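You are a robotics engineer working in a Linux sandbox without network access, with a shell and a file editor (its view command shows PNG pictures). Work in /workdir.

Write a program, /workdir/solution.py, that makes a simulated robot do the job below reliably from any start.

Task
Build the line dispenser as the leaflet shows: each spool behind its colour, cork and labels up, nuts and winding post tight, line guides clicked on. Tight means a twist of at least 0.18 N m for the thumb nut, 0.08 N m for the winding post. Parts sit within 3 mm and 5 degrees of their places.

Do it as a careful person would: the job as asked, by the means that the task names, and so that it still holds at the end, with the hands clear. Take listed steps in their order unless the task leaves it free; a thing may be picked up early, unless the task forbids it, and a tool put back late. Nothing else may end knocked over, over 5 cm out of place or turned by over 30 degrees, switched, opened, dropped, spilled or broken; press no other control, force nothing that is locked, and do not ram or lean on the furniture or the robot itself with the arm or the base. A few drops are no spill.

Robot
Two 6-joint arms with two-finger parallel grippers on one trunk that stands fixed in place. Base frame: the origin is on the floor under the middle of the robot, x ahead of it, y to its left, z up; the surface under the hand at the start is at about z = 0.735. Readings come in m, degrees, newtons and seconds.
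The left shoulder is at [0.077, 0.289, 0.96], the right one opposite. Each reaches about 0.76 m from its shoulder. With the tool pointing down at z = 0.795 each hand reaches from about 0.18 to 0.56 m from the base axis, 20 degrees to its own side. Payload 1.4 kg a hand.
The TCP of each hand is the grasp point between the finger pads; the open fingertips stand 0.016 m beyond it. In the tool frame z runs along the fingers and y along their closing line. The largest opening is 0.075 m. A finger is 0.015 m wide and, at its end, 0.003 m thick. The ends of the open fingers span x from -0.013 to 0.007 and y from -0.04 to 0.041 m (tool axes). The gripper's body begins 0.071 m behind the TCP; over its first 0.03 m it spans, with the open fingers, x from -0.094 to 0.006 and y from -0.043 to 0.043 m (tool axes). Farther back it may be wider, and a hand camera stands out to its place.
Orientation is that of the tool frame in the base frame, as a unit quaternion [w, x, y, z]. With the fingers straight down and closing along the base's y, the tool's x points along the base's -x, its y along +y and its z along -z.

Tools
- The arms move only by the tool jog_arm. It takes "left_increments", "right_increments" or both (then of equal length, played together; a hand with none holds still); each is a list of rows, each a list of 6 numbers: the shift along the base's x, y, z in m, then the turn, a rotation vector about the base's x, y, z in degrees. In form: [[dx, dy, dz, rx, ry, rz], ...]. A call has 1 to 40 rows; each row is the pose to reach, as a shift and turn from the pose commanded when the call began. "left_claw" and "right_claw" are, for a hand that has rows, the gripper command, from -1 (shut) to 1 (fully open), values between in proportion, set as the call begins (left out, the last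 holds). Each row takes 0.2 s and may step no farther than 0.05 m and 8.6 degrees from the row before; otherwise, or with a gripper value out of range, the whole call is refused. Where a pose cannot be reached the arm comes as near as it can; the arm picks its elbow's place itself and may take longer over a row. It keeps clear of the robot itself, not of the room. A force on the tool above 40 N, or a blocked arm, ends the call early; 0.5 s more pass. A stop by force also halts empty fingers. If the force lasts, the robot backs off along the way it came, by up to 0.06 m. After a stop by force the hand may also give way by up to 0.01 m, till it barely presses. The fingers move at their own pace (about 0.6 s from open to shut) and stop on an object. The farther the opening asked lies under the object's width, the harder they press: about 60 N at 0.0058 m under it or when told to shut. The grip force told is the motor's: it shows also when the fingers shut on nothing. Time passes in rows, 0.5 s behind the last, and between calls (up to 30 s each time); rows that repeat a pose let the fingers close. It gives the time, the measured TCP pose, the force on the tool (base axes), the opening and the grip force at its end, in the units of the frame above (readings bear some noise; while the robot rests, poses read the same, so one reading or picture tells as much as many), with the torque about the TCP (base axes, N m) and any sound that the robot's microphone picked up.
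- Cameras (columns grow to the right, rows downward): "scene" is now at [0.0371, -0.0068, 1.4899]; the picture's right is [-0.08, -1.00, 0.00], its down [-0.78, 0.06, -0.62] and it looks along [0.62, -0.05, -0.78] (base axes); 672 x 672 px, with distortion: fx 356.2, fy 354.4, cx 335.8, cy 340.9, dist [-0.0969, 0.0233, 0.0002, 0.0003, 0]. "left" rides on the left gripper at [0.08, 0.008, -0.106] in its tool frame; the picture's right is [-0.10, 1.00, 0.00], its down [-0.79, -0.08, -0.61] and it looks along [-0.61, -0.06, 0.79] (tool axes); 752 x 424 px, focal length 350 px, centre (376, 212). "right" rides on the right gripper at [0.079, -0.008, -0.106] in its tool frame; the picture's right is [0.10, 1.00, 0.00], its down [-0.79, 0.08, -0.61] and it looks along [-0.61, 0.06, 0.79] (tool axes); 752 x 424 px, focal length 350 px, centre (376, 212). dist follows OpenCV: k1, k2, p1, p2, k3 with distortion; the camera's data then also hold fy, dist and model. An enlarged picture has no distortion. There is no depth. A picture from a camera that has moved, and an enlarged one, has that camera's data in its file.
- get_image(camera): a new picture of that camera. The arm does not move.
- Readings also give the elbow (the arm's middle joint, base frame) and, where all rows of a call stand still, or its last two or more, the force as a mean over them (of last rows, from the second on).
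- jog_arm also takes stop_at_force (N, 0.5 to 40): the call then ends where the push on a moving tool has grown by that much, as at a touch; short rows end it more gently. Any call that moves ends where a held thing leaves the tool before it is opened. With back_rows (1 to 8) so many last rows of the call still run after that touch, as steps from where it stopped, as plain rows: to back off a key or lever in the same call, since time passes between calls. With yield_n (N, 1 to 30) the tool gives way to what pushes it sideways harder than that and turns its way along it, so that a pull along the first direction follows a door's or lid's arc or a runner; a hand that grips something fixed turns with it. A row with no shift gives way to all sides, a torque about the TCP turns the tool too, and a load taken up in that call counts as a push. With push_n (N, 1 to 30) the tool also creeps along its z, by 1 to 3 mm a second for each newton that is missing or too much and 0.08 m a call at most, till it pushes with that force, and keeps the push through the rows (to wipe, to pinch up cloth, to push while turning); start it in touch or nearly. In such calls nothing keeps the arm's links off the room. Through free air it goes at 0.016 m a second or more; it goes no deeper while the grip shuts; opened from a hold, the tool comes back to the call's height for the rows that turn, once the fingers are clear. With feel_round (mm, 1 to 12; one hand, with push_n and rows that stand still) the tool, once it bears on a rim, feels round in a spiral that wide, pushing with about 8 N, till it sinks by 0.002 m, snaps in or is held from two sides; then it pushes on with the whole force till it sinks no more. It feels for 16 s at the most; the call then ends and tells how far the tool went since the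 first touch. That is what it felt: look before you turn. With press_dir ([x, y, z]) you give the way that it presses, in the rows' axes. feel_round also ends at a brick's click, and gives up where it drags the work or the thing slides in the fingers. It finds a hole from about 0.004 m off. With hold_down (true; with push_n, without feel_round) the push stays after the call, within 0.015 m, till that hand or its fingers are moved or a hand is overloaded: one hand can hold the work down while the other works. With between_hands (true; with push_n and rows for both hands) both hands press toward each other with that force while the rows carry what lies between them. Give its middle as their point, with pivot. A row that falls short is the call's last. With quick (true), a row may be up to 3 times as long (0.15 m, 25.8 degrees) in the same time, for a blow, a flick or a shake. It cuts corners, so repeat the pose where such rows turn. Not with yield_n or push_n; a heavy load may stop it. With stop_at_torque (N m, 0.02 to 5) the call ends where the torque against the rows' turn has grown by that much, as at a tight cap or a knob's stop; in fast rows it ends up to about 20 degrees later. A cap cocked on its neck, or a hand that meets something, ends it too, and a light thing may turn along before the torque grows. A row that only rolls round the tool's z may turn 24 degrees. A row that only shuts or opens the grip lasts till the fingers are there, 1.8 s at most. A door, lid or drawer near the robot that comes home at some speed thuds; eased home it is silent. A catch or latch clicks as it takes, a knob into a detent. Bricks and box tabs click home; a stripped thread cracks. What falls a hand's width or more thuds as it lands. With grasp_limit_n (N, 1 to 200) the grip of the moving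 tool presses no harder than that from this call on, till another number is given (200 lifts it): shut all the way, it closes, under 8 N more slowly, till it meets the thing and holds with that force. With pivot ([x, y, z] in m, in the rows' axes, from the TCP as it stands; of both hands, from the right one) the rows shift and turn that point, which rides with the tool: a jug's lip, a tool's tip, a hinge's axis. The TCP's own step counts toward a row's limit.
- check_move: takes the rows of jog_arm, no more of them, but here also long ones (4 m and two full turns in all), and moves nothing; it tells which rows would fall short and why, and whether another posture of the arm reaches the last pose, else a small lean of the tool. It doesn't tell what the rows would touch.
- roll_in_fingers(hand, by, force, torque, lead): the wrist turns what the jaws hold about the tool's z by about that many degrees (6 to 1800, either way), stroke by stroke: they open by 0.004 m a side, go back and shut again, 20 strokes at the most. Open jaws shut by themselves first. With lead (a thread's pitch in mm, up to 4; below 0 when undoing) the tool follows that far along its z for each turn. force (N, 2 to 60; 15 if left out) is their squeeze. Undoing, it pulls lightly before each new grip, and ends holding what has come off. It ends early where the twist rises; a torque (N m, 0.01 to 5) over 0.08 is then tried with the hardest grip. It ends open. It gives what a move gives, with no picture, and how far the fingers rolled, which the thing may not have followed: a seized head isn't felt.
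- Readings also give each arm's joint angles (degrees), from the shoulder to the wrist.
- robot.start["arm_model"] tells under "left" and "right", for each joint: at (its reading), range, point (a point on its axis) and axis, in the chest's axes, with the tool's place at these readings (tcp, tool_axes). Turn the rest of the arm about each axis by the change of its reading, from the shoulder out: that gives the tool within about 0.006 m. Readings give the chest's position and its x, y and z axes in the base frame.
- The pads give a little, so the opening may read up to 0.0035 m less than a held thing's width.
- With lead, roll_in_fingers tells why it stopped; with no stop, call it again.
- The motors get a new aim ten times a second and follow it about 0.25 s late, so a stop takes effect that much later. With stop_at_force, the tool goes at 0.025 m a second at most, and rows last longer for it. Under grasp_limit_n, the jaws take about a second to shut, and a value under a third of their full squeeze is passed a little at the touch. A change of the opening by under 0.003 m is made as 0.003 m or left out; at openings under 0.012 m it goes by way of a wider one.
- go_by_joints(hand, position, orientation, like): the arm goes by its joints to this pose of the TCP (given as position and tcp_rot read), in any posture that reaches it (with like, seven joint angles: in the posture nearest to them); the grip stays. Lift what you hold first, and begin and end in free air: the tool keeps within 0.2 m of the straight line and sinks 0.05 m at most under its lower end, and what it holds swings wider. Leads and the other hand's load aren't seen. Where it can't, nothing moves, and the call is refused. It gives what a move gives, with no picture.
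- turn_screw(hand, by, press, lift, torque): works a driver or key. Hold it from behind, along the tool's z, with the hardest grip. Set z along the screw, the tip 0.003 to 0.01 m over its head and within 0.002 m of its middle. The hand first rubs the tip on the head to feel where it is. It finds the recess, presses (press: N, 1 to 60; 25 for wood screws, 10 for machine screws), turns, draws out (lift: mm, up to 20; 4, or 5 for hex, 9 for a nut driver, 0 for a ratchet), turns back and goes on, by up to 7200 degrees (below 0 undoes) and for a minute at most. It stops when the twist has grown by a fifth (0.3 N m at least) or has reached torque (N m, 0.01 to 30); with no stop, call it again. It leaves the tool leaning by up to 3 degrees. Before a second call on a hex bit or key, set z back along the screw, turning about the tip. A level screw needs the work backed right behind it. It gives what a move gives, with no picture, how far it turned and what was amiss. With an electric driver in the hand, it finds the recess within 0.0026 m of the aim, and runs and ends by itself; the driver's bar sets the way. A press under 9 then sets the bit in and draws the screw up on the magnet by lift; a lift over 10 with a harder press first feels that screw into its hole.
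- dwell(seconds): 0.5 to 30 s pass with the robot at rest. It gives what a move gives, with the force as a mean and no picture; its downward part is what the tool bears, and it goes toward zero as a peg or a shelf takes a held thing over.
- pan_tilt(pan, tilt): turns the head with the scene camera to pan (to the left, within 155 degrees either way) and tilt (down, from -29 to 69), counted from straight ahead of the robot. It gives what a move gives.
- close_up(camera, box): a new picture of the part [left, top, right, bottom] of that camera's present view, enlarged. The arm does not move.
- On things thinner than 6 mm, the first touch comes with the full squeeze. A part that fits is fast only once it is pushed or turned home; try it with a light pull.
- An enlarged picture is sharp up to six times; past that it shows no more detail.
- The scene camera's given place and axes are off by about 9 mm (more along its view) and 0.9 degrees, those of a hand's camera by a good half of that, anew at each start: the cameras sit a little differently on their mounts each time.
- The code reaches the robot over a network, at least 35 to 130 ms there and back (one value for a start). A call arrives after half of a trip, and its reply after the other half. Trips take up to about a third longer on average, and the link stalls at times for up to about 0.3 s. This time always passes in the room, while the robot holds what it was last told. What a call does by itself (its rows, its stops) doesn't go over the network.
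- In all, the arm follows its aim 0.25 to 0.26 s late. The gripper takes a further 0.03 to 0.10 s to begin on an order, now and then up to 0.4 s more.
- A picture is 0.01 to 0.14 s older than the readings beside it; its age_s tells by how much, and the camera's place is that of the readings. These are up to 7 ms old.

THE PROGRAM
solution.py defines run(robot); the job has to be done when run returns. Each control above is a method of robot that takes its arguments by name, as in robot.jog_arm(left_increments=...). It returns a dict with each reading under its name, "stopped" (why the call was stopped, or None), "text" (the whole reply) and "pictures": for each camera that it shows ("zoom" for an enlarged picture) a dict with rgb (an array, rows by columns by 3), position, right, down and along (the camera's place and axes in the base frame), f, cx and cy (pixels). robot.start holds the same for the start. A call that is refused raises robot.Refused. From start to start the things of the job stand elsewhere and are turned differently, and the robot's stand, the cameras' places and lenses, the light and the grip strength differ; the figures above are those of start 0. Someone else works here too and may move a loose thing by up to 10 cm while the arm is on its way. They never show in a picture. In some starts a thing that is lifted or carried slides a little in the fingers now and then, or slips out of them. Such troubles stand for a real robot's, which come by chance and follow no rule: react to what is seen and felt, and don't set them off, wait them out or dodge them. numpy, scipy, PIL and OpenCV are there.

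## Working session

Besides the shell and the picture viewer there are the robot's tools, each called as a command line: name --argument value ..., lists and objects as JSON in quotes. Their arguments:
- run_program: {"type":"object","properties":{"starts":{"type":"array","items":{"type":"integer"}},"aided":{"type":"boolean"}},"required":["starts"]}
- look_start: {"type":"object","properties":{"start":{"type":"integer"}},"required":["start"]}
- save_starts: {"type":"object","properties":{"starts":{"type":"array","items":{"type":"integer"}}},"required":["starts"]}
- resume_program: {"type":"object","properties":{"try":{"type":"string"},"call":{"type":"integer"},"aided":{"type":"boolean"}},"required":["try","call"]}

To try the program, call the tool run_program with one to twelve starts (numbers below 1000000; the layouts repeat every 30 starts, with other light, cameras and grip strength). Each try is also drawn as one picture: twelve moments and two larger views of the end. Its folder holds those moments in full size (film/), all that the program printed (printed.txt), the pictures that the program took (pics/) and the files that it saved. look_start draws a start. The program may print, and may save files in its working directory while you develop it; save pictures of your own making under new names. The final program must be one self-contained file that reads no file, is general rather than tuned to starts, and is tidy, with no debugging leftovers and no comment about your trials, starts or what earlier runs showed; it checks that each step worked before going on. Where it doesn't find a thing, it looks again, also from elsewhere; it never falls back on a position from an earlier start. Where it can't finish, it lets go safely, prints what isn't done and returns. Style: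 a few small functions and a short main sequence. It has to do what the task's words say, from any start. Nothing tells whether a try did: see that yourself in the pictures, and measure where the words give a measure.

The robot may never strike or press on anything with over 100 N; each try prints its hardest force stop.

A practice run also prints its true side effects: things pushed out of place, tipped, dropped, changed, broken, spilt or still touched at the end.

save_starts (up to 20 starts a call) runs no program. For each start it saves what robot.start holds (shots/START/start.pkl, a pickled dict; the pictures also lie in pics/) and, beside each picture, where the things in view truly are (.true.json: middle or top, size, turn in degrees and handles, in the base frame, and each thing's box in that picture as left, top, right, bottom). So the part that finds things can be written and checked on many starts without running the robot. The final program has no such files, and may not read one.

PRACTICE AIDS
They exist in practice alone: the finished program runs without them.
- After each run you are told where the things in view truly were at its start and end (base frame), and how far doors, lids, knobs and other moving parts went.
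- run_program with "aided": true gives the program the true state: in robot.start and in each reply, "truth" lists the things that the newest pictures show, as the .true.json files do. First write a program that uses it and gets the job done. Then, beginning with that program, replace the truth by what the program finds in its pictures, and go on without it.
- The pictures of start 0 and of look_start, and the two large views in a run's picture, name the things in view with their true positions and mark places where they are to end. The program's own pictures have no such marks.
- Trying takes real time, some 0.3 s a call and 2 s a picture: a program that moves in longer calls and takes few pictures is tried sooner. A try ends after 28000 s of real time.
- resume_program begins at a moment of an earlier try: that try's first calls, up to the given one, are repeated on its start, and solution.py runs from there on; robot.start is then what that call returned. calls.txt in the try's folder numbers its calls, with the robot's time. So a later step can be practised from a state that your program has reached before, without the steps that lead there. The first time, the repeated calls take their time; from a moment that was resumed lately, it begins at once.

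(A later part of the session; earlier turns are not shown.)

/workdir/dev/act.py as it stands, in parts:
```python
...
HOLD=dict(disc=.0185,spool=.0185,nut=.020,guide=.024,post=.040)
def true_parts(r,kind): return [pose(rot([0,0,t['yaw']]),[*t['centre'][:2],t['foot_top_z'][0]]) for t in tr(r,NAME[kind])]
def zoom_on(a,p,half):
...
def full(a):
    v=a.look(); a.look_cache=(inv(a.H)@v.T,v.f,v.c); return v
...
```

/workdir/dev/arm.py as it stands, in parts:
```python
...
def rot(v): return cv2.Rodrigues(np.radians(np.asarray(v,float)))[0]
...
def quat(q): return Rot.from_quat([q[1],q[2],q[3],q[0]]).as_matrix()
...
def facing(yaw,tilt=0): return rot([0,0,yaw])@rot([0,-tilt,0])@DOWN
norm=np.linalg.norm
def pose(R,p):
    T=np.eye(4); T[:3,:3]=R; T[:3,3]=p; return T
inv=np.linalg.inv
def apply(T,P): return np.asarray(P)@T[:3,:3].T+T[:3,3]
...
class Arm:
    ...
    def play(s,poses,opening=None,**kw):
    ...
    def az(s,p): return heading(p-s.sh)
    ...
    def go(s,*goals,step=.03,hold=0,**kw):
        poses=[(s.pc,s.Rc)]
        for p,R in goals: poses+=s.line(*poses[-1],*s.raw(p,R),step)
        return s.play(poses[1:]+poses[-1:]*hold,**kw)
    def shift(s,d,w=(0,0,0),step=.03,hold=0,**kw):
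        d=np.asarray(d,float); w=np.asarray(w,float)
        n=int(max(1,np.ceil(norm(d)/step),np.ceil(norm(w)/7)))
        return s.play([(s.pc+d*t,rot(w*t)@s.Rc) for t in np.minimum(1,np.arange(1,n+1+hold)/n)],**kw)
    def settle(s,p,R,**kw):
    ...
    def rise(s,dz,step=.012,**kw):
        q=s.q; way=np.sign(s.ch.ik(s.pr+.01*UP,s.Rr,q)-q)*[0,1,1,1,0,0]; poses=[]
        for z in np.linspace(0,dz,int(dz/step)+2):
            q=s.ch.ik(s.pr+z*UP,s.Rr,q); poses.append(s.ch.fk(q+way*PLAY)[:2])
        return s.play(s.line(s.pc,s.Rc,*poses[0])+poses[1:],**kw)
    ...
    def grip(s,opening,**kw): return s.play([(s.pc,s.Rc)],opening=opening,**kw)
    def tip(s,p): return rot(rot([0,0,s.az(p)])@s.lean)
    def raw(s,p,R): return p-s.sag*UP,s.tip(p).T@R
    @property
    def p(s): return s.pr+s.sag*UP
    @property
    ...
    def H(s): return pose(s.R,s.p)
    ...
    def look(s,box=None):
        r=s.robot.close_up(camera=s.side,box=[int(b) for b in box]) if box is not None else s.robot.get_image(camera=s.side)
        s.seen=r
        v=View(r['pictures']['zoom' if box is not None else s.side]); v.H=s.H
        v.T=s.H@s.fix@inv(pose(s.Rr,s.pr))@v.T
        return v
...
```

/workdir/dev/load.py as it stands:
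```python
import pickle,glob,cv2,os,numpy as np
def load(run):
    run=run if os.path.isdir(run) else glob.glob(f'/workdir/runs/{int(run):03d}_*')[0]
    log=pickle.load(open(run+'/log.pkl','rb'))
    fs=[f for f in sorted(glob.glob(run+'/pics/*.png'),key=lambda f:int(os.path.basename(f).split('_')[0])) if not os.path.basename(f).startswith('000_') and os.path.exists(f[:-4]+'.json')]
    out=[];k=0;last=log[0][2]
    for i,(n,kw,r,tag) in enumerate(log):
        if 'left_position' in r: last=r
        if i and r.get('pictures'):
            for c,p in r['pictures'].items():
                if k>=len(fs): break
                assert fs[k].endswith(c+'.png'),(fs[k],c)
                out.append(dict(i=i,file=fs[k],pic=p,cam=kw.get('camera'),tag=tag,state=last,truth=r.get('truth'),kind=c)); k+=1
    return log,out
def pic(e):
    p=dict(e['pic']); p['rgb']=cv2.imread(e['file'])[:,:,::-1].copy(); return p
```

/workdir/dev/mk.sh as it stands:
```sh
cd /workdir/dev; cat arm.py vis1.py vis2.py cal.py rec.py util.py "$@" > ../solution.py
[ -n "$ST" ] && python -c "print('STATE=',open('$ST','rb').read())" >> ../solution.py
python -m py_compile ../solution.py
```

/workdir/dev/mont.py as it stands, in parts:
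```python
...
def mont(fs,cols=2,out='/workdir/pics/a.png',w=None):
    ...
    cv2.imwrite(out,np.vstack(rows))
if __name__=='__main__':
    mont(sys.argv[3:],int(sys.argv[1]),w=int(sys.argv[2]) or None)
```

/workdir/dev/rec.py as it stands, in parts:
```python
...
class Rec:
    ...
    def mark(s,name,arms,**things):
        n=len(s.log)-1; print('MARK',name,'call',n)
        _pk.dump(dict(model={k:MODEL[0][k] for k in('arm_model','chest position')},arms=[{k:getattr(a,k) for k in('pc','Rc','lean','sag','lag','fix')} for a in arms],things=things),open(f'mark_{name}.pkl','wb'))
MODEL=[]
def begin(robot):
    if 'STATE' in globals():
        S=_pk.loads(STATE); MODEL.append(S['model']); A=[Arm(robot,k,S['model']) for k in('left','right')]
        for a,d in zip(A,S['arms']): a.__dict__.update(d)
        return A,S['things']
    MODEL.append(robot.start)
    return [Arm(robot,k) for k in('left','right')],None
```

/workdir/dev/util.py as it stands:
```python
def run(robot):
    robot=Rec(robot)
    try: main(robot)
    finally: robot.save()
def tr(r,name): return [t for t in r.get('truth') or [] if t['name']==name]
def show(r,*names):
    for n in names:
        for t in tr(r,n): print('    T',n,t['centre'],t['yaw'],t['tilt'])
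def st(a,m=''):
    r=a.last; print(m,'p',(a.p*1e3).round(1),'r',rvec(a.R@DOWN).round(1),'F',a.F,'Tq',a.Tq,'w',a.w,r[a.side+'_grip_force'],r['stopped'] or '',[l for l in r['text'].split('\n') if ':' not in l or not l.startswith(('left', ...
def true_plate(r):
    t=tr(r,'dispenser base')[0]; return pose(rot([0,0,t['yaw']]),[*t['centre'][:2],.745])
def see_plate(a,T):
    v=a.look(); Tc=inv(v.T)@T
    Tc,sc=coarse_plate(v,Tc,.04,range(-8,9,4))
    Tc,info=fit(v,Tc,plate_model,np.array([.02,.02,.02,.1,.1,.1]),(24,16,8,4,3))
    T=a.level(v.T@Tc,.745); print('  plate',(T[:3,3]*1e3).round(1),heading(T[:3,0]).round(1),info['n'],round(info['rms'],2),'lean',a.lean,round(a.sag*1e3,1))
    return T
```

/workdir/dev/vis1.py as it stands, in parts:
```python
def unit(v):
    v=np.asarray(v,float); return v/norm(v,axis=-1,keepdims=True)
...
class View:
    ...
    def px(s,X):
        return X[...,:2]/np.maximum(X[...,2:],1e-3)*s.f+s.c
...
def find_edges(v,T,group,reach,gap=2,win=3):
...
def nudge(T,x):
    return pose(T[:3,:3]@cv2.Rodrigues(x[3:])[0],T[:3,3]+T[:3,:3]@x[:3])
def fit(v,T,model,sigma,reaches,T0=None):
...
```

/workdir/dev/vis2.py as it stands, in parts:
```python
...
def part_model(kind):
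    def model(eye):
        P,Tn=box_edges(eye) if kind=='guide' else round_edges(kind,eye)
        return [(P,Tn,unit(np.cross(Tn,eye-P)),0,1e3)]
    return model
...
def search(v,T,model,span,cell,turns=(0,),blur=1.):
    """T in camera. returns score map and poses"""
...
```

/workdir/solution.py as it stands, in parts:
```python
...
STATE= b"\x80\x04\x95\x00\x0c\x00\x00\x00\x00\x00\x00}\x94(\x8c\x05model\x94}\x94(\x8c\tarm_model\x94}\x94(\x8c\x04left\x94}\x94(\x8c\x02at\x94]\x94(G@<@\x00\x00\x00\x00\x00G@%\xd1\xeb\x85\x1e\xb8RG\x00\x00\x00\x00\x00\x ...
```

resume_program --try "011_start9" --call 142 --aided true

```text
start 9: the program ran to its end; ended at 329 s after 122 calls; force stops 0; side effects: disp spool brown is still touched; picture: runs/012_start9/film.png
truly, at the start (base frame, m): dispenser base middle [0.497, 0.045, 0.769], turned -88.0 degrees; brake disc middle [0.627, -0.074, 0.74], turned -98.0 degrees; suture spool middle [0.54, 0.329, 0.749], turned -106.0 degrees; brake disc middle [0.547, 0.414, 0.74], turned 177.0 degrees; suture spool middle [0.583, 0.241, 0.749], turned -64.0 degrees; brake disc middle [0.665, 0.056, 0.74], turned -173.0 degrees; suture spool middle [0.41, 0.252, 0.749], turned -52.0 degrees; thumb nut middle [0.496, -0.213, 0.747], turned 3.0 degrees; line guide middle [0.406, -0.217, 0.755], turned -79.0 degrees; thumb nut middle [0.499, -0.283, 0.747], turned 3.0 degrees; line guide middle [0.408, -0.269, 0.755], turned -99.0 degrees; thumb nut middle [0.502, -0.353, 0.747], turned 3.0 degrees; line guide middle [0.411, -0.321, 0.755], turned -82.0 degrees; winding post middle [0.418, -0.372, 0.77], turned 3.0 degrees; fittings tray middle [0.449, -0.29, 0.74], turned -87.0 degrees
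truly, at the end (base frame, m): dispenser base middle [0.307, -0.035, 0.769], turned -63.0 degrees; brake disc middle [0.627, -0.074, 0.74], turned -98.0 degrees; suture spool middle [0.54, 0.329, 0.749], turned -106.0 degrees; suture spool middle [0.583, 0.241, 0.749], turned -64.0 degrees; brake disc middle [0.665, 0.056, 0.74], turned -173.0 degrees; suture spool middle [0.327, -0.012, 0.771], turned -117.0 degrees; line guide middle [0.403, -0.222, 0.755], turned -78.0 degrees; thumb nut middle [0.327, -0.012, 0.8], turned -51.0 degrees; line guide middle [0.407, -0.274, 0.755], turned -98.0 degrees; fittings tray middle [0.448, -0.294, 0.74], turned -86.0 degrees
p [323.8  -8.9 820.9] r [ 3.1 -1.4 46.2] F [2.1 0.7 6.4] Tq [-0.04  0.04  0.09] w 0.0266 29.8  ['stops so far: 1']
[-12.46  28.81  57.39]
in p [323.8  -8.8 820.7] r [ 3.2 -1.4 46.2] F [2.2 1.6 9.4] Tq [-0.06  0.03  0.04] w 0.0266 29.0  ['stops so far: 1']
[-12.58  28.85  57.19]
    T thumb nut [0.493, -0.216, 0.747] 4.0 0
    T thumb nut [0.328, -0.01, 0.811] 48.0 2
    T thumb nut [0.503, -0.355, 0.747] 4.0 0
MARK nuton call 118
roll p [325.3  -9.4 801.7] r [  0.3   2.4 -77.2] F [ 1.7  2.2 -0.4] Tq [-0.02  0.02  0.06] w 0.0271 13.0 the arm has no room for the strokes ['stops so far: 1', 'fingers rolled: 103.0', 'strokes: 5', 'stopped: the arm has no room for the strokes']
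time: 297.1
left_position: [0.1964, 0.5403, 0.9432]
left_tcp_rot: [0.006, -0.493, 0.87, 0.014]
left_wrist_force: [0.5, -0.2, 0.5]
left_wrist_torque: [0.02, 0.02, -0.01]
left_width: 0.0302
left_grip_force: 0.0
left_joint angles: [-59.6, 9.7, 0.0, 102.1, 66.7, 91.1, -0.6]
left_elbow: [0.0929, 0.356, 1.22]
right_position: [0.3253, -0.0094, 0.8047]
right_tcp_rot: [-0.038, 0.623, 0.781, 0.013]
right_wrist_force: [1.7, 2.2, -0.4]
right_wrist_torque: [-0.02, 0.02, 0.06]
right_width: 0.0271
right_grip_force: 13.0
right_joint angles: [40.0, 31.8, 0.0, 106.5, 41.0, 85.5, 117.1]
right_elbow: [0.182, -0.1
    T thumb nut [0.493, -0.216, 0.747] 4.0 0
    T thumb nut [0.327, -0.012, 0.8] -53.0 0
    T thumb nut [0.503, -0.355, 0.747] 4.0 0
    T dispenser base [0.307, -0.035, 0.769] -63.0 0
roll p [324.1  -7.  790.5] r [  0.2   1.9 -76.7] F [ 2.6  1.1 -0.1] Tq [0.02 0.04 0.03] w 0.0533 9.1 the arm has no room for the strokes ['stops so far: 1', 'fingers rolled: 3.0', 'strokes: 3', 'stopped: the arm has no room for the strokes']
time: 329.2
left_position: [0.1964, 0.5403, 0.9432]
left_tcp_rot: [0.006, -0.493, 0.87, 0.014]
left_wrist_force: [0.7, -0.7, -0.4]
left_wrist_torque: [-0.01, 0.0, -0.02]
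left_width: 0.0302
left_grip_force: 0.0
left_joint angles: [-59.6, 9.7, 0.0, 102.1, 66.7, 91.1, -0.5]
left_elbow: [0.0929, 0.356, 1.22]
right_position: [0.3241, -0.007, 0.7935]
right_tcp_rot: [-0.034, 0.62, 0.784, 0.012]
right_wrist_force: [2.6, 1.1, -0.1]
right_wrist_torque: [0.02, 0.04, 0.03]
right_width: 0.0533
right_grip_force: 9.1
right_joint angles: [40.6, 33.4, 0.0, 106.7, 39.2, 85.9, 117.2]
right_elbow: [0.1858, -0.192
    T thumb nut [0.493, -0.216, 0.747] 4.0 0
    T thumb nut [0.327, -0.012, 0.8] -51.0 0
    T thumb nut [0.503, -0.355, 0.747] 4.0 0
    T dispenser base [0.307, -0.035, 0.769] -63.0 0
```

```bash
cd /workdir/runs/012_start9; head -120 printed.txt | cut -c1-190 | grep -v "^left_\|^right_"; tail -32 calls.txt | head -32 | tr '\n' ';'
```

```text
  plate [400.7  12.4 745. ] -74.9 209 0.24 lean [-0.39  2.61  0.  ] -0.8
  plate [402.3  14.5 745. ] -74.5 206 0.25 lean [-0.5   2.51  0.  ] -1.3
shut p [406.1 109.3 769.3] r [  0.6  -0.8 -28.6] F [-1.4  3.1  2.8] Tq [-0.29  0.13 -0.01] w 0.0079 27.2  []
0 [405. 108. 770.] [-0. -2.  1.] [6.8 1.4 5.4] [ 0.   1.3  0.1  0.1 -0.2  0.4] [([0.408, 0.021], -71.0)]
2 [402. 106. 770.] [ 0. -4.  0.] [10.6  8.2  2. ] [ 2.7  0.8  1.9  3.3 -3.1  1.6] [([0.408, 0.021], -71.0)]
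4 [369. 100. 769.] [ 2.  2. -1.] [ 6.4  7.4 -4.4] [ 4.6  1.4  1.6  8.7 -7.7  3.4] [([0.388, 0.015], -63.0)]
6 [339.  90. 769.] [ 1. -1. -0.] [11.9  7.5 -1.9] [ 4.3  0.4  3.1  5.5 -9.3  3. ] [([0.373, 0.007], -56.0)]
8 [310.  78. 768.] [ 1. -1.  0.] [13.4  4.2  1.2] [  4.1   0.2   2.8   5.8 -11.3   2.9] [([0.358, -0.001], -48.0)]
relax p [295.8  73.6 767.1] r [  1.4  -0.4 -44. ] F [0.8 1.2 1. ] Tq [-0.23  0.24  0.  ] w 0.0082 27.8  []
 p [298.5  72.4 847.1] r [  1.3  -0.6 -44. ] F [-0.2  0.1 -2.6] Tq [-0.03 -0.07  0.02] w 0.0302 0.1  []
    T dispenser base [0.348, -0.005, 0.769] -44.0 0
  plate [344.9  -2.5 745. ] -43.5 74 0.18 lean [-2.31  0.12  0.  ] -1.9
  plate [347.3  -2.1 745. ] -43.9 66 0.15 lean [-2.34  0.73  0.  ] -2.1
shut p [412.5 -30.6 768.4] r [-0.9  0.9 36.8] F [-4.6 -2.9  2. ] Tq [ 0.09 -0.1  -0.02] w 0.0077 41.7  []
0 [411. -31. 769.] [ 2. -2.  0.] [5.6 3.7 5.3] [ 0.3  1.5 -0.4  0.   0.2  0.4] [([0.348, -0.005], -44.0)]
2 [410. -32. 768.] [ 3. -4.  0.] [9.3 6.7 2.8] [0.2 0.6 2.7 5.3 0.2 0.4] [([0.348, -0.005], -44.0)]
4 [409. -33. 768.] [ 3. -4. -0.] [9.  6.6 0.6] [ 0.2  1.6  2.1 14.5  0.1  0.5] [([0.348, -0.005], -44.0)]
6 [411. -32. 769.] [ 3. -4. -0.] [-2.4 -2.4 -1.7] [0. 0. 0. 0. 0. 0.] [([0.348, -0.005], -44.0)]
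8 [411. -34. 769.] [ 2. -3. -0.] [ 5.9  4.8 -1.9] [ 0.1  0.4  0.8  7.9  0.  -0.1] [([0.348, -0.005], -44.0)]
10 [409. -34. 769.] [ 3. -3.  0.] [13.6  9.8 -1. ] [ 0.2  0.3  2.6 14.7  0.   0.1] [([0.348, -0.005], -44.0)]
12 [393. -48. 768.] [ 0. -1. -0.] [13.3  9.4 -0.2] [ 0.2  0.5  3.5 21.7 -0.   0.2] [([0.341, -0.011], -47.0)]
14 [344. -91. 770.] [-3.  3. -0.] [13.3  8.5 -3.4] [ 0.3  0.2  3.8 21.  -1.2  0.1] [([0.323, -0.026], -56.0)]
16 [ 314. -114.  770.] [-3.  2. -1.] [15.8  2.1 -0.5] [ 1.2  0.1  2.7 12.9 -3.3  0.1] [([0.307, -0.037], -64.0)]
18 [ 315. -112.  770.] [-2.  1. -1.] [13.9 -4.4  1.1] [ 2.8 -0.3  2.7  7.1 -5.4 -0.4] [([0.307, -0.037], -64.0)]
20 [ 315. -111.  769.] [-2.  1. -1.] [ 10.7 -11.3  -0.2] [ 3.9  0.2  1.3  3.4 -7.8 -0.8] [([0.307, -0.037], -64.0)]
22 [ 316. -110.  769.] [-2.  1. -0.] [  8.1 -17.3   1.9] [  4.8   0.7  -0.1   0.3 -10.2  -1.2] [([0.307, -0.037], -64.0)]
24 [ 316. -109.  769.] [-2.  1.  0.] [  5.5 -22.2   2.5] [  5.4   1.   -1.3  -2.3 -12.6  -1.1] [([0.307, -0.037], -64.0)]
26 [ 316. -108.  769.] [-2.  1.  0.] [  6.5 -24.2   6.6] [  5.9   1.   -1.8  -5.4 -14.8  -0.5] [([0.307, -0.037], -64.0)]
28 [ 317. -106.  769.] [-2.  1.  0.] [  6.4 -20.8   4.4] [  6.1   0.7  -1.7  -8.8 -16.8   0.1] [([0.307, -0.036], -64.0)]
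relax p [ 318.1 -111.6  769.2] r [-2.8  2.4 36.6] F [ 1.3 -1.7 -0.6] Tq [ 0.17  0.07 -0.21] w 0.0019 28.2  ['stops so far: 1']
 p [ 325.1 -121.3  847.9] r [-5.9  2.2 36.5] F [-0.7  0.3 -2.1] Tq [ 0.01 -0.02 -0.01] w 0.03 0.1  ['stops so far: 1']
    T dispenser base [0.307, -0.035, 0.769] -63.0 0
MARK dragged call 82
   nut score 0.79 89 0.44 [ 494.8 -287.3  739. ] lean [-2.12  2.39  0.  ] -4.2
   nut score 0.76 91 0.45 [ 495.3 -285.3  739. ] lean [-2.43  3.13  0.  ] -1.5
   off [-3.39 -3.58] [-0.19  1.5   0.06]
   nut score 0.81 93 0.46 [ 494.8 -285.3  739. ] lean [-2.21  3.52  0.  ] -1.5
   off [-1.44 -0.53] [0.25 0.4  0.07]
   nut score 0.78 89 0.38 [ 495.2 -285.2  739. ] lean [-1.9   3.53  0.  ] -1.5
   off [-0.1   1.02] [ 0.1  -0.06  0.09]
down p [ 496.4 -284.2  759.7] r [-0.  -0.1  2.1] F [-0.6  0.1  2.2] Tq [0.07 0.06 0.03] w 0.055 0.1  ['stops so far: 1']
   nut score 0.73 89 0.48 [ -1.08  -0.96 -20.73]
shut p [ 495.3 -284.   757.2] r [-0.   0.   1.9] F [ 0.3 -0.7  2.9] Tq [0.04 0.03 0.  ] w 0.0266 29.3  ['stops so far: 1']
   nut score 0.54 87 0.53 in hand [-0.62 -0.49 18.85] [-0.01  0.02 -1.  ]
up p [ 493.4 -285.1  782.2] r [0.1 1.1 1.8] F [ 0.9  0.  -2. ] Tq [ 0.   -0.04 -0.01] w 0.0266 29.5  ['stops so far: 1']
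    T thumb nut [0.493, -0.216, 0.747] 4.0 0
    T thumb nut [0.495, -0.285, 0.771] 4.0 1
    T thumb nut [0.503, -0.355, 0.747] 4.0 0
  plate [304.6 -31.8 745. ] -63.5 141 0.3 lean [-2.48  1.3   0.  ] -4.3
   nut score 0.59 86 0.52 plate 135 0.33 e [-1.32 -1.09  5.4 ] [-0.61  1.42] 112.3 [-2.27  1.08  0.  ]
   nut score 0.6 90 0.56 plate 127 0.35 e [-2.06  0.26  5.25] [-0.4  -0.26] 112.2 [-2.3   1.05  0.  ]
   nut score 0.61 84 0.55 plate 126 0.26 e [2.25 1.01 6.78] [-0.46  0.05] 111.9 [-2.28  1.04  0.  ]
   nut score 0.61 85 0.52 plate 125 0.28 e [-0.23 -0.93  6.72] [-0.17 -0.11] 112.1 [-2.27  1.09  0.  ]
   nut score 0.62 87 0.54 plate 125 0.31 e [0.86 1.26 5.82] [0.36 0.18] 112.0 [-2.28  1.08  0.  ]
   nut score 0.59 86 0.61 plate 125 0.25 e [-0.27  0.41  6.79] [-0.04 -0.13] 112.0 [-2.23  1.04  0.  ]
    T thumb nut [0.493, -0.216, 0.747] 4.0 0
    T thumb nut [0.328, -0.01, 0.818] 48.0 2
    T thumb nut [0.503, -0.355, 0.747] 4.0 0
    T dispenser base [0.307, -0.035, 0.769] -63.0 0
MARK nut call 114
in p [323.9  -8.9 821.1] r [ 3.2 -1.3 46.2] F [-0.6 -0.4  4.1] Tq [-0.03  0.08  0.03] w 0.0266 29.8  ['stops so far: 1']
[-12.45  28.86  57.59]
in p [323.8  -8.9 820.9] r [ 3.1 -1.4 46.2] F [2.1 0.7 6.4] Tq [-0.04  0.04  0.09] w 0.0266 29.8  ['stops so far: 1']
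[-12.46  28.81  57.39]
in p [323.8  -8.8 820.7] r [ 3.2 -1.4 46.2] F [2.2 1.6 9.4] Tq [-0.06  0.03  0.04] w 0.0266 29.0  ['stops so far: 1']
[-12.58  28.85  57.19]
    T thumb nut [0.493, -0.216, 0.747] 4.0 0
    T thumb nut [0.328, -0.01, 0.811] 48.0 2
    T thumb nut [0.503, -0.355, 0.747] 4.0 0
MARK nuton call 118
roll p [325.3  -9.4 801.7] r [  0.3   2.4 -77.2] F [ 1.7  2.2 -0.4] Tq [-0.02  0.02  0.06] w 0.0271 13.0 the arm has no room for the strokes ['stops so far: 1', 'fingers rolled: 103.0', 'str
time: 297.1
    T thumb nut [0.493, -0.216, 0.747] 4.0 0
    T thumb nut [0.327, -0.012, 0.8] -53.0 0
    T thumb nut [0.503, -0.355, 0.747] 4.0 0
    T dispenser base [0.307, -0.035, 0.769] -63.0 0
roll p [324.1  -7.  790.5] r [  0.2   1.9 -76.7] F [ 2.6  1.1 -0.1] Tq [0.02 0.04 0.03] w 0.0533 9.1 the arm has no room for the strokes ['stops so far: 1', 'fingers rolled: 3.0', 'strokes: 
time: 329.2
    T thumb nut [0.493, -0.216, 0.747] 4.0 0
    T thumb nut [0.327, -0.012, 0.8] -51.0 0
    T thumb nut [0.503, -0.355, 0.747] 4.0 0
    T dispenser base [0.307, -0.035, 0.769] -63.0 0
233 240.2 s get_image;234 240.3 s close_up;235 241.7 s jog_arm;236 241.8 s get_image;237 241.9 s close_up;238 243.7 s jog_arm;239 245.1 s jog_arm;240 245.2 s get_image;241 245.3 s close_up;242 248.9 s jog_arm;243 249.0 s get_image;244 251.3 s jog_arm;245 251.3 s get_image;246 253.8 s jog_arm;247 253.8 s get_image;248 256.4 s jog_arm;249 256.4 s get_image;250 258.9 s jog_arm;251 258.9 s get_image;252 261.4 s jog_arm;253 261.5 s get_image;254 264.0 s jog_arm;255 264.0 s get_image;256 264.2 s close_up;257 265.6 s jog_arm;258 266.8 s jog_arm;259 267.9 s jog_arm;260 268.0 s get_image;261 297.1 s roll_in_fingers;262 297.1 s get_image;263 329.2 s roll_in_fingers;264 329.2 s get_image;
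```

View /workdir/runs/012_start9/film.png

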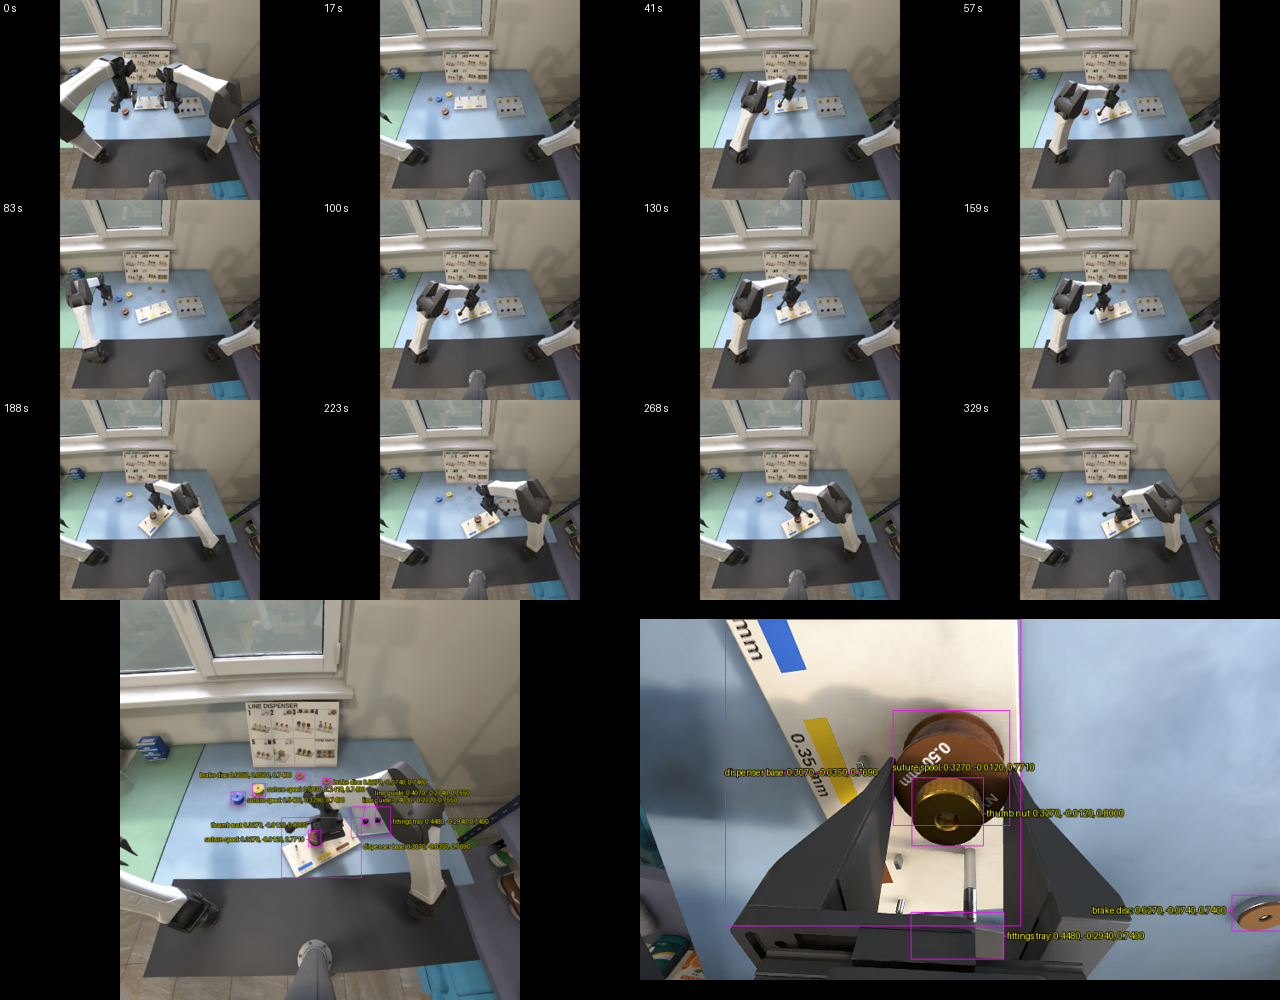

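```bash
cd /workdir/dev; python - <<'E'
s=open('arm.py').read()
s=s.replace("def raw(s,p,R): return p-s.sag*UP,s.tip(p).T@R","""def raw(s,p,R):
        Rr=s.tip(p).T@R
        return p-s.sag*UP-(R-Rr)[:,0]*.044,Rr""")
s=s.replace("def p(s): return s.pr+s.sag*UP","def p(s): return s.pr+s.sag*UP+(s.R-s.Rr)[:,0]*.044")
open('arm.py','w').write(s)
s=open('rec.py').read()
s=s.replace("n=len(s.log)-1; print","n=len(s.log)-1+globals().get('CALL0',0); print").replace("things=things)","things=things,call=n)")
s=s.replace("S=_pk.loads(STATE);","S=_pk.loads(STATE); globals().setdefault('CALL0',S.get('call',0));")
open('rec.py','w').write(s)
E
sed -i 's/\.745/PZ/g' act.py util.py; echo "PZ=.747" >> util.py
cat > e10.py <<'E'
CALL0=260
def yaw_of(r,name,near): 
    t=[t for t in tr(r,name) if norm(np.array(t['centre'][:2])-near[:2])<.02]; return (t[0]['centre'],t[0]['yaw'],t[0]['tilt']) if t else None
def main(robot):
    (L,R),W=begin(robot); T=W['T']; G=W['G']; a=R; a.sag+=.002; T[2,3]=PZ
    a.shift([0,0,0],hold=1,push_n=6,feel_round=4); st(a,'feel'); full(a); print(yaw_of(a.seen,'thumb nut',a.p),apply(inv(T),(a.H@G)[:3,3])*1e3)
    robot.mark('in',(L,R),T=T,G=G)
    c=(a.H@G)[:3,3]; z=a.p[2]; az=a.az(c)
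    for k in range(16):
        a.grip(.06); a.rise(.015); p=np.r_[c[:2],z]
        a.go((p+.02*UP,facing(az)),(p+.02*UP,facing(az+90))); a.settle(p,facing(az+90)); e=a.p-p; 
        a.grip(0,grasp_limit_n=25); q0=a.q.copy(); t0=a.Tq[2]
        ts=np.arange(1,25)/24
        a.play([(a.pc-UP*.002*min(1,3*t),rot(a.Rc[:,2]*180*t)@a.Rc) for t in ts],stop_at_torque=.3)
        a.look(); print(k,(e*1e3).round(1),'w',a.w,'roll',(a.q-q0)[5].round(),(a.p*1e3).round(1),a.F,t0,a.Tq,a.last['stopped'],yaw_of(a.seen,'thumb nut',c))
        z-=.0005
        if k==0: print(a.last['text'][-400:])
        if a.last['stopped']: print(a.last['text'][:200],a.last['text'][-400:]); break
    robot.mark('tight',(L,R),T=T,G=G)
E
ST=../runs/012_start9/mark_nuton.pkl sh mk.sh act.py e10.py
```

```text
(no output)
```

resume_program --try "012_start9" --call 260 --aided true

```text
start 9: the program ran to its end; ended at 606 s after 114 calls; force stops 0; side effects: disp base is still touched; picture: runs/013_start9/film.png
truly, at the start (base frame, m): dispenser base middle [0.497, 0.045, 0.769], turned -88.0 degrees; brake disc middle [0.627, -0.074, 0.74], turned -98.0 degrees; suture spool middle [0.54, 0.329, 0.749], turned -106.0 degrees; brake disc middle [0.547, 0.414, 0.74], turned 177.0 degrees; suture spool middle [0.583, 0.241, 0.749], turned -64.0 degrees; brake disc middle [0.665, 0.056, 0.74], turned -173.0 degrees; suture spool middle [0.41, 0.252, 0.749], turned -52.0 degrees; thumb nut middle [0.496, -0.213, 0.747], turned 3.0 degrees; line guide middle [0.406, -0.217, 0.755], turned -79.0 degrees; thumb nut middle [0.499, -0.283, 0.747], turned 3.0 degrees; line guide middle [0.408, -0.269, 0.755], turned -99.0 degrees; thumb nut middle [0.502, -0.353, 0.747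], turned 3.0 degrees; line guide middle [0.411, -0.321, 0.755], turned -82.0 degrees; winding post middle [0.418, -0.372, 0.77], turned 3.0 degrees; fittings tray middle [0.449, -0.29, 0.74], turned -87.0 degrees
truly, at the end (base frame, m): dispenser base middle [0.307, -0.035, 0.769], turned -63.0 degrees; brake disc middle [0.627, -0.074, 0.74], turned -98.0 degrees; suture spool middle [0.54, 0.329, 0.749], turned -106.0 degrees; suture spool middle [0.583, 0.241, 0.749], turned -64.0 degrees; brake disc middle [0.665, 0.056, 0.74], turned -173.0 degrees; suture spool middle [0.326, -0.013, 0.771], turned -82.0 degrees; thumb nut middle [0.493, -0.216, 0.747], turned 4.0 degrees; line guide middle [0.403, -0.222, 0.755], turned -78.0 degrees; thumb nut middle [0.389, 0.09, 0.743], turned -113.0 degrees; line guide middle [0.407, -0.274, 0.755], turned -98.0 degrees; thumb nut middle [0.503, -0.355, 0.747], turned 4.0 degrees; line guide middle [0.411, -0.325, 0.755], turned -81.0 degrees; winding post middle [0.419, -0.376, 0.77], turned 4.0 degrees; fittings tray middle [0.448, -0.294, 0.74], turned -86.0 degrees
feel p [323.2  -8.9 823.5] r [ 3.1 -2.6 45.9] F [-1.8 -2.4  6.6] Tq [-0.01  0.02  0.01] w 0.0266 29.8  ['the right tool went since the first touch: [-0.0003, -0.0001, 0.0]', 'stops so far: 1']
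([0.328, -0.01, 0.811], 48.0, 2) [-12.7   28.59  58.04]
MARK in call 262
0 [ -3.2   0.6 -19.6] w 0.0077 roll 163.0 [324.5  -9.4 800.5] [3.5 2.2 7.5] -0.08 [-0.48  0.1   0.07] None None
]
right_wrist_torque: [-0.48, 0.1, 0.07]
right_width: 0.0077
right_grip_force: 26.3
right_joint angles: [40.2, 36.0, 0.0, 99.4, 42.8, 87.3, 79.8]
right_elbow: [0.1941, -0.187, 1.1741]
right joints allow a turn about the tool's z of: [30.0, -210.0]
chest position: [0.0, -0.0001, 0.96]
chest axes: [[1.0, 0.0, 0.0001], [0.0, 1.0, 0.0], [-0.0001, 0.0, 1.0]]
head pan, tilt: [-2.0, 57.4]
stops so far: 1
1 [-1.4 -1.   0.2] w 0.0 roll 163.0 [327.   -8.4 819.4] [3.2 0.6 6.4] 0.0 [-0.1  -0.02  0.04] None None
2 [1.  0.5 0.5] w 0.0 roll 163.0 [328.   -8.  819.2] [4.1 0.9 5.9] 0.03 [-0.06 -0.02  0.05] None None
3 [-0.3 -0.8  2.4] w 0.0 roll 162.0 [327.8  -7.4 819.2] [2.7 0.7 6.6] 0.02 [-0.1  -0.06  0.02] None None
4 [ 0.8  1.3 -2.4] w 0.0074 roll 163.0 [324.6  -8.8 813.5] [2.7 1.2 5.7] 0.0 [-0.03 -0.1   0.03] None None
5 [-1.7 -1.5  0.8] w 0.0 roll 163.0 [326.6  -6.8 819.2] [4.  1.1 7.4] 0.03 [-0.08  0.01  0.01] None None
6 [0.1 1.5 0.3] w 0.0 roll 163.0 [329.   -7.7 818.8] [4.5 0.  8.1] 0.01 [-0.1   0.    0.06] None None
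7 [-0.4 -1.7 -0.9] w 0.0074 roll 164.0 [323.1  -8.2 813.3] [3.7 1.9 6.4] 0.0 [-0.07 -0.07  0.03] None None
8 [-0.9  1.2 -0. ] w 0.0074 roll 162.0 [324.5  -9.2 814.6] [2.4 1.3 5.6] 0.03 [-0.03 -0.06  0.07] None None
9 [2.  0.7 1.1] w 0.0074 roll 162.0 [324.5  -9.1 813.9] [3.4 1.5 7. ] 0.0 [-0.01 -0.06  0.07] None None
10 [-1.9  0.1 -1.6] w 0.0074 roll 163.0 [324.   -9.  811.7] [3.4 1.9 6.2] -0.01 [-0.03 -0.09  0.03] None None
11 [ 1.9 -1.2  0.7] w 0.0074 roll 163.0 [324.1  -8.9 812.8] [4.  1.  6.4] 0.05 [-0.12 -0.01  0.04] None None
12 [-0.3  1.   0.9] w 0.0072 roll 164.0 [324.   -8.4 813.9] [3.3 1.5 6.6] -0.03 [-0.1  -0.04  0.03] None None
13 [-0.9  1.2 -0.9] w 0.0074 roll 162.0 [324.4  -9.1 810.5] [3.7 0.8 6.4] -0.01 [-0.07 -0.02  0.06] None None
14 [ 0.8 -1.7 -1.1] w 0.0074 roll 163.0 [323.9  -9.  809.2] [3.1 2.3 4.6] 0.01 [-0.14 -0.01  0.07] None None
15 [-2.2 -0.6  0.4] w 0.0074 roll 162.0 [324.5  -9.3 812.1] [3.8 1.5 4.8] 0.01 [-0.12  0.02  0.04] None None
MARK tight call 374
```

```bash
cd /workdir/dev; ls ../runs/012_start9/pics | grep png | tr '\n' ' '; cat > v.py <<'E'
from load import *; from mont import mont
log,P=load(12)
Z=[i for i,e in enumerate(P) if e['kind']=='zoom']; print(Z,[P[i]['tag'] for i in Z],[P[i]['pic']['f'] for i in Z])
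g=lambda i:cv2.resize(((cv2.imread(P[i]['file'])[20:400,186:566]/255.)**.7*255).astype(np.uint8),None,fx=1.25,fy=1.25,interpolation=cv2.INTER_CUBIC)
mont([g(i) for i in Z],4)
E
python v.py
```

```text
168_left.png 170_left.png 175_left.png 178_left.png 181_left.png 184_left.png 188_left.png 195_scene.png 197_right.png 199_right.png 204_right.png 207_right.png 210_right.png 213_right.png 217_right.png 220_right.png 223_right.png 226_right.png 229_right.png 232_right.png 236_right.png 239_right.png 242_right.png 245_right.png 248_right.png 255_scene.png 258_right.png 260_right.png 262_right.png 265_right.png 266_zoom.png 268_right.png 269_zoom.png 272_right.png 273_zoom.png 275_right.png 277_right.png 280_right.png 282_right.png 284_right.png 286_right.png 288_right.png 289_zoom.png 294_right.png 297_right.png 300_right.png [30, 32, 34, 42] ['nut', 'nut', 'nut', 'mnut'] [819.4, 857.2, 1205.7, 801.6]
```

View /workdir/pics/a.png

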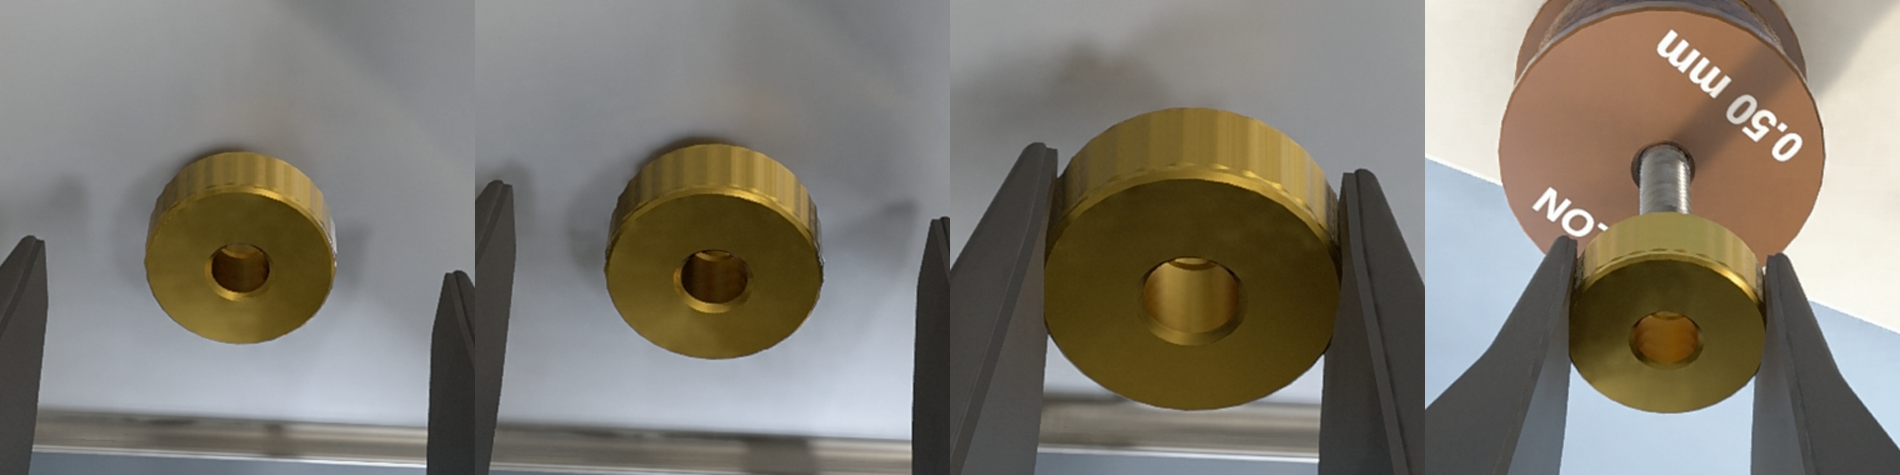

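```bash
cd /workdir/dev; cat > rings.py <<'E'
for f in('arm.py','vis1.py','vis2.py'): exec(open(f).read())
from load import *; from mont import mont
from scipy.optimize import least_squares
import sys
def ring(r,z,arc,eye,n=72):
    a=np.linspace(0,2*np.pi,n,endpoint=False); o=np.c_[np.cos(a),np.sin(a),0*a]; c=o@unit(eye*[1,1,0])
    o=o[{'all':c>-2,'near':c>.35,'far':c<-.1,'front':c>.75}[arc]]; return o
def edges(v,T,rings,reach):
    eye=inv(T)[:3,3]; out=[]
    for r,z,arc in rings:
        o=ring(r,z,arc,eye); P=o*r*1e-3+z*1e-3*UP; Tn=np.cross(UP,o)
        P,uv,n,d=find_edges(v,T,(P,Tn,unit(np.cross(Tn,eye-P)),0,1e3),reach,1,2)
        out.append((unit(P*[1,1,0]),uv,n))
    return out
def start(e,kind):
    v=View(pic(e)); side=e['cam']; d=e['state']; H=pose(quat(d[side+'_tcp_rot']),d[side+'_position'])
    name=dict(disc='brake disc',spool='suture spool',nut='thumb nut',post='winding post',guide='line guide')[kind]
    t=min([t for t in e['truth'] if t['name']==name],key=lambda t:norm(t['centre']-H[:3,3]))
    T=pose(rot([0,0,t['yaw']]),[*t['centre'][:2],t['foot_top_z'][0]]); m=part_model(kind)
    Tc,sc=max((search(v,inv(v.T)@T@pose(np.eye(3),[0,0,dz]),m,.014,.0005,blur=2)[:2] for dz in np.arange(-.012,.013,.003)),key=lambda x:x[1])
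    return v,fit(v,Tc,m,np.array([.003,.003,.005,.05,.05,.1]),(10,6,4))[0]
def bundle(V,Ts,rings,fixed,reaches=(5,4,3,3,2)):
    rings=[list(r) for r in rings]; free=[(i,j) for i in range(len(rings)) for j in(0,1) if (i,j) not in fixed]
    for reach in reaches:
        E=[edges(v,T,rings,reach) for v,T in zip(V,Ts)]
        def unpack(x):
            R=[list(r) for r in rings]
            for (i,j),d in zip(free,x): R[i][j]+=d
            return R,[nudge(T,np.r_[y[:3]*1e-3,np.radians(y[3:]),0]) for T,y in zip(Ts,x[len(free):].reshape(-1,5))]
        def res(x,split=False):
            R,TT=unpack(x); out=[[np.sum((v.px(apply(T,o*r*1e-3+z*1e-3*UP))-uv)*n,1) for (r,z,_),(o,uv,n) in zip(R,Ek)] for v,T,Ek in zip(V,TT,E)]
            if split: return out
            return np.r_[np.concatenate(sum(out,[])),x*.3]
        x=least_squares(res,np.zeros(len(free)+5*len(V)),loss='cauchy',f_scale=.5).x
        o=res(x,True); rings,Ts=unpack(x)
    for i,r in enumerate(rings): a=np.concatenate([k[i] for k in o]); print(np.round(r[:2],2),r[2],len(a),'mad',np.median(abs(a)).round(2))
    return rings,Ts
def overlay(v,T,rings,half=200,k=1.25):
    im=cv2.resize(((v.rgb[:,:,::-1]/255)**.7*255).astype(np.uint8),None,fx=k,fy=k,interpolation=cv2.INTER_CUBIC)
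    for r,z,arc in rings:
        for u in (v.px(apply(T,ring(r,z,arc,inv(T)[:3,3],36)*r*1e-3+z*1e-3*UP))+.5)*k-.5: cv2.circle(im,(int(u[0]*16),int(u[1]*16)),14,(0,0,255),-1,cv2.LINE_AA,4)
    return im[:,int((376-half)*k):int((376+half)*k)]
if __name__=='__main__':
  ims=[]
  for kind,run,idx,rings,fixed in (
   ('disc',11,[25,27,29,33],[(17.6,10,'all'),(18.5,7.3,'near'),(18.5,0.3,'near'),(5.2,10,'far'),(4.3,9,'near')],[(0,1),(1,0),(2,0)]),
   ('spool',11,[40,42,44,52],[(26,28,'all'),(26,25.5,'front'),(26,0,'near'),(26,2,'front'),(5.2,28,'all')],[(0,0),(0,1),(1,0),(2,0),(3,0),(4,1)]),
   ('nut',12,[30,32,34,42],[(13.4,15.3,'all'),(12.7,16,'front'),(13.4,7,'near'),(4.9,16,'all')],[(0,0),(1,1),(2,0),(3,1)])):
    log,P=load(run); V,Ts=zip(*[start(P[i],kind) for i in idx]); print(kind)
    rings,Ts=bundle(V,Ts,rings,fixed); ims.append(overlay(V[2],Ts[2],rings))
    for v,T in zip(V,Ts): print('   ',((v.T@T)[:3,3]*1e3).round(1),np.degrees((v.T@T)[:2,2]))
  mont(ims,3)
E
python rings.py
```

```text
disc
[18.09 10.  ] all 287 mad 0.19
[18.5   7.45] near 109 mad 0.11
[18.5   0.59] near 112 mad 0.11
[ 5.21 10.03] far 136 mad 0.07
[4.62 9.4 ] near 112 mad 0.2
    [542.4 415.3 739.3] [-1.6  -1.39]
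    [542.  414.8 739. ] [-1.55 -1.42]
    [525.2 411.1 745.4] [ 1.63 -0.62]
    [425.3  37.3 814.3] [-2.37 -0.47]
spool
[26 28] all 272 mad 0.24
[26.   24.78] front 67 mad 0.61
[26.    0.49] near 112 mad 0.27
[26.    2.45] front 67 mad 0.22
[ 5.2 28. ] all 288 mad 0.09
    [406.2 251.6 738.2] [-1.53 -0.35]
    [405.5 251.5 737.3] [-1.61 -0.26]
    [393.5 250.9 758.7] [ 0.71 -0.62]
    [426.6  35.8 812.6] [-2.    0.31]
nut
[13.4  15.41] all 283 mad 0.21
[12.93 16.  ] front 68 mad 0.11
[13.4   5.83] near 110 mad 0.16
[ 4.94 16.  ] all 286 mad 0.18
    [ 493.4 -288.2  743. ] [-0.44 -1.7 ]
    [ 493.  -288.6  742.2] [-0.46 -1.89]
    [ 489.2 -289.1  768.3] [ 0.88 -2.06]
    [324.2 -12.8 814.7] [ 3.11 -3.37]
```

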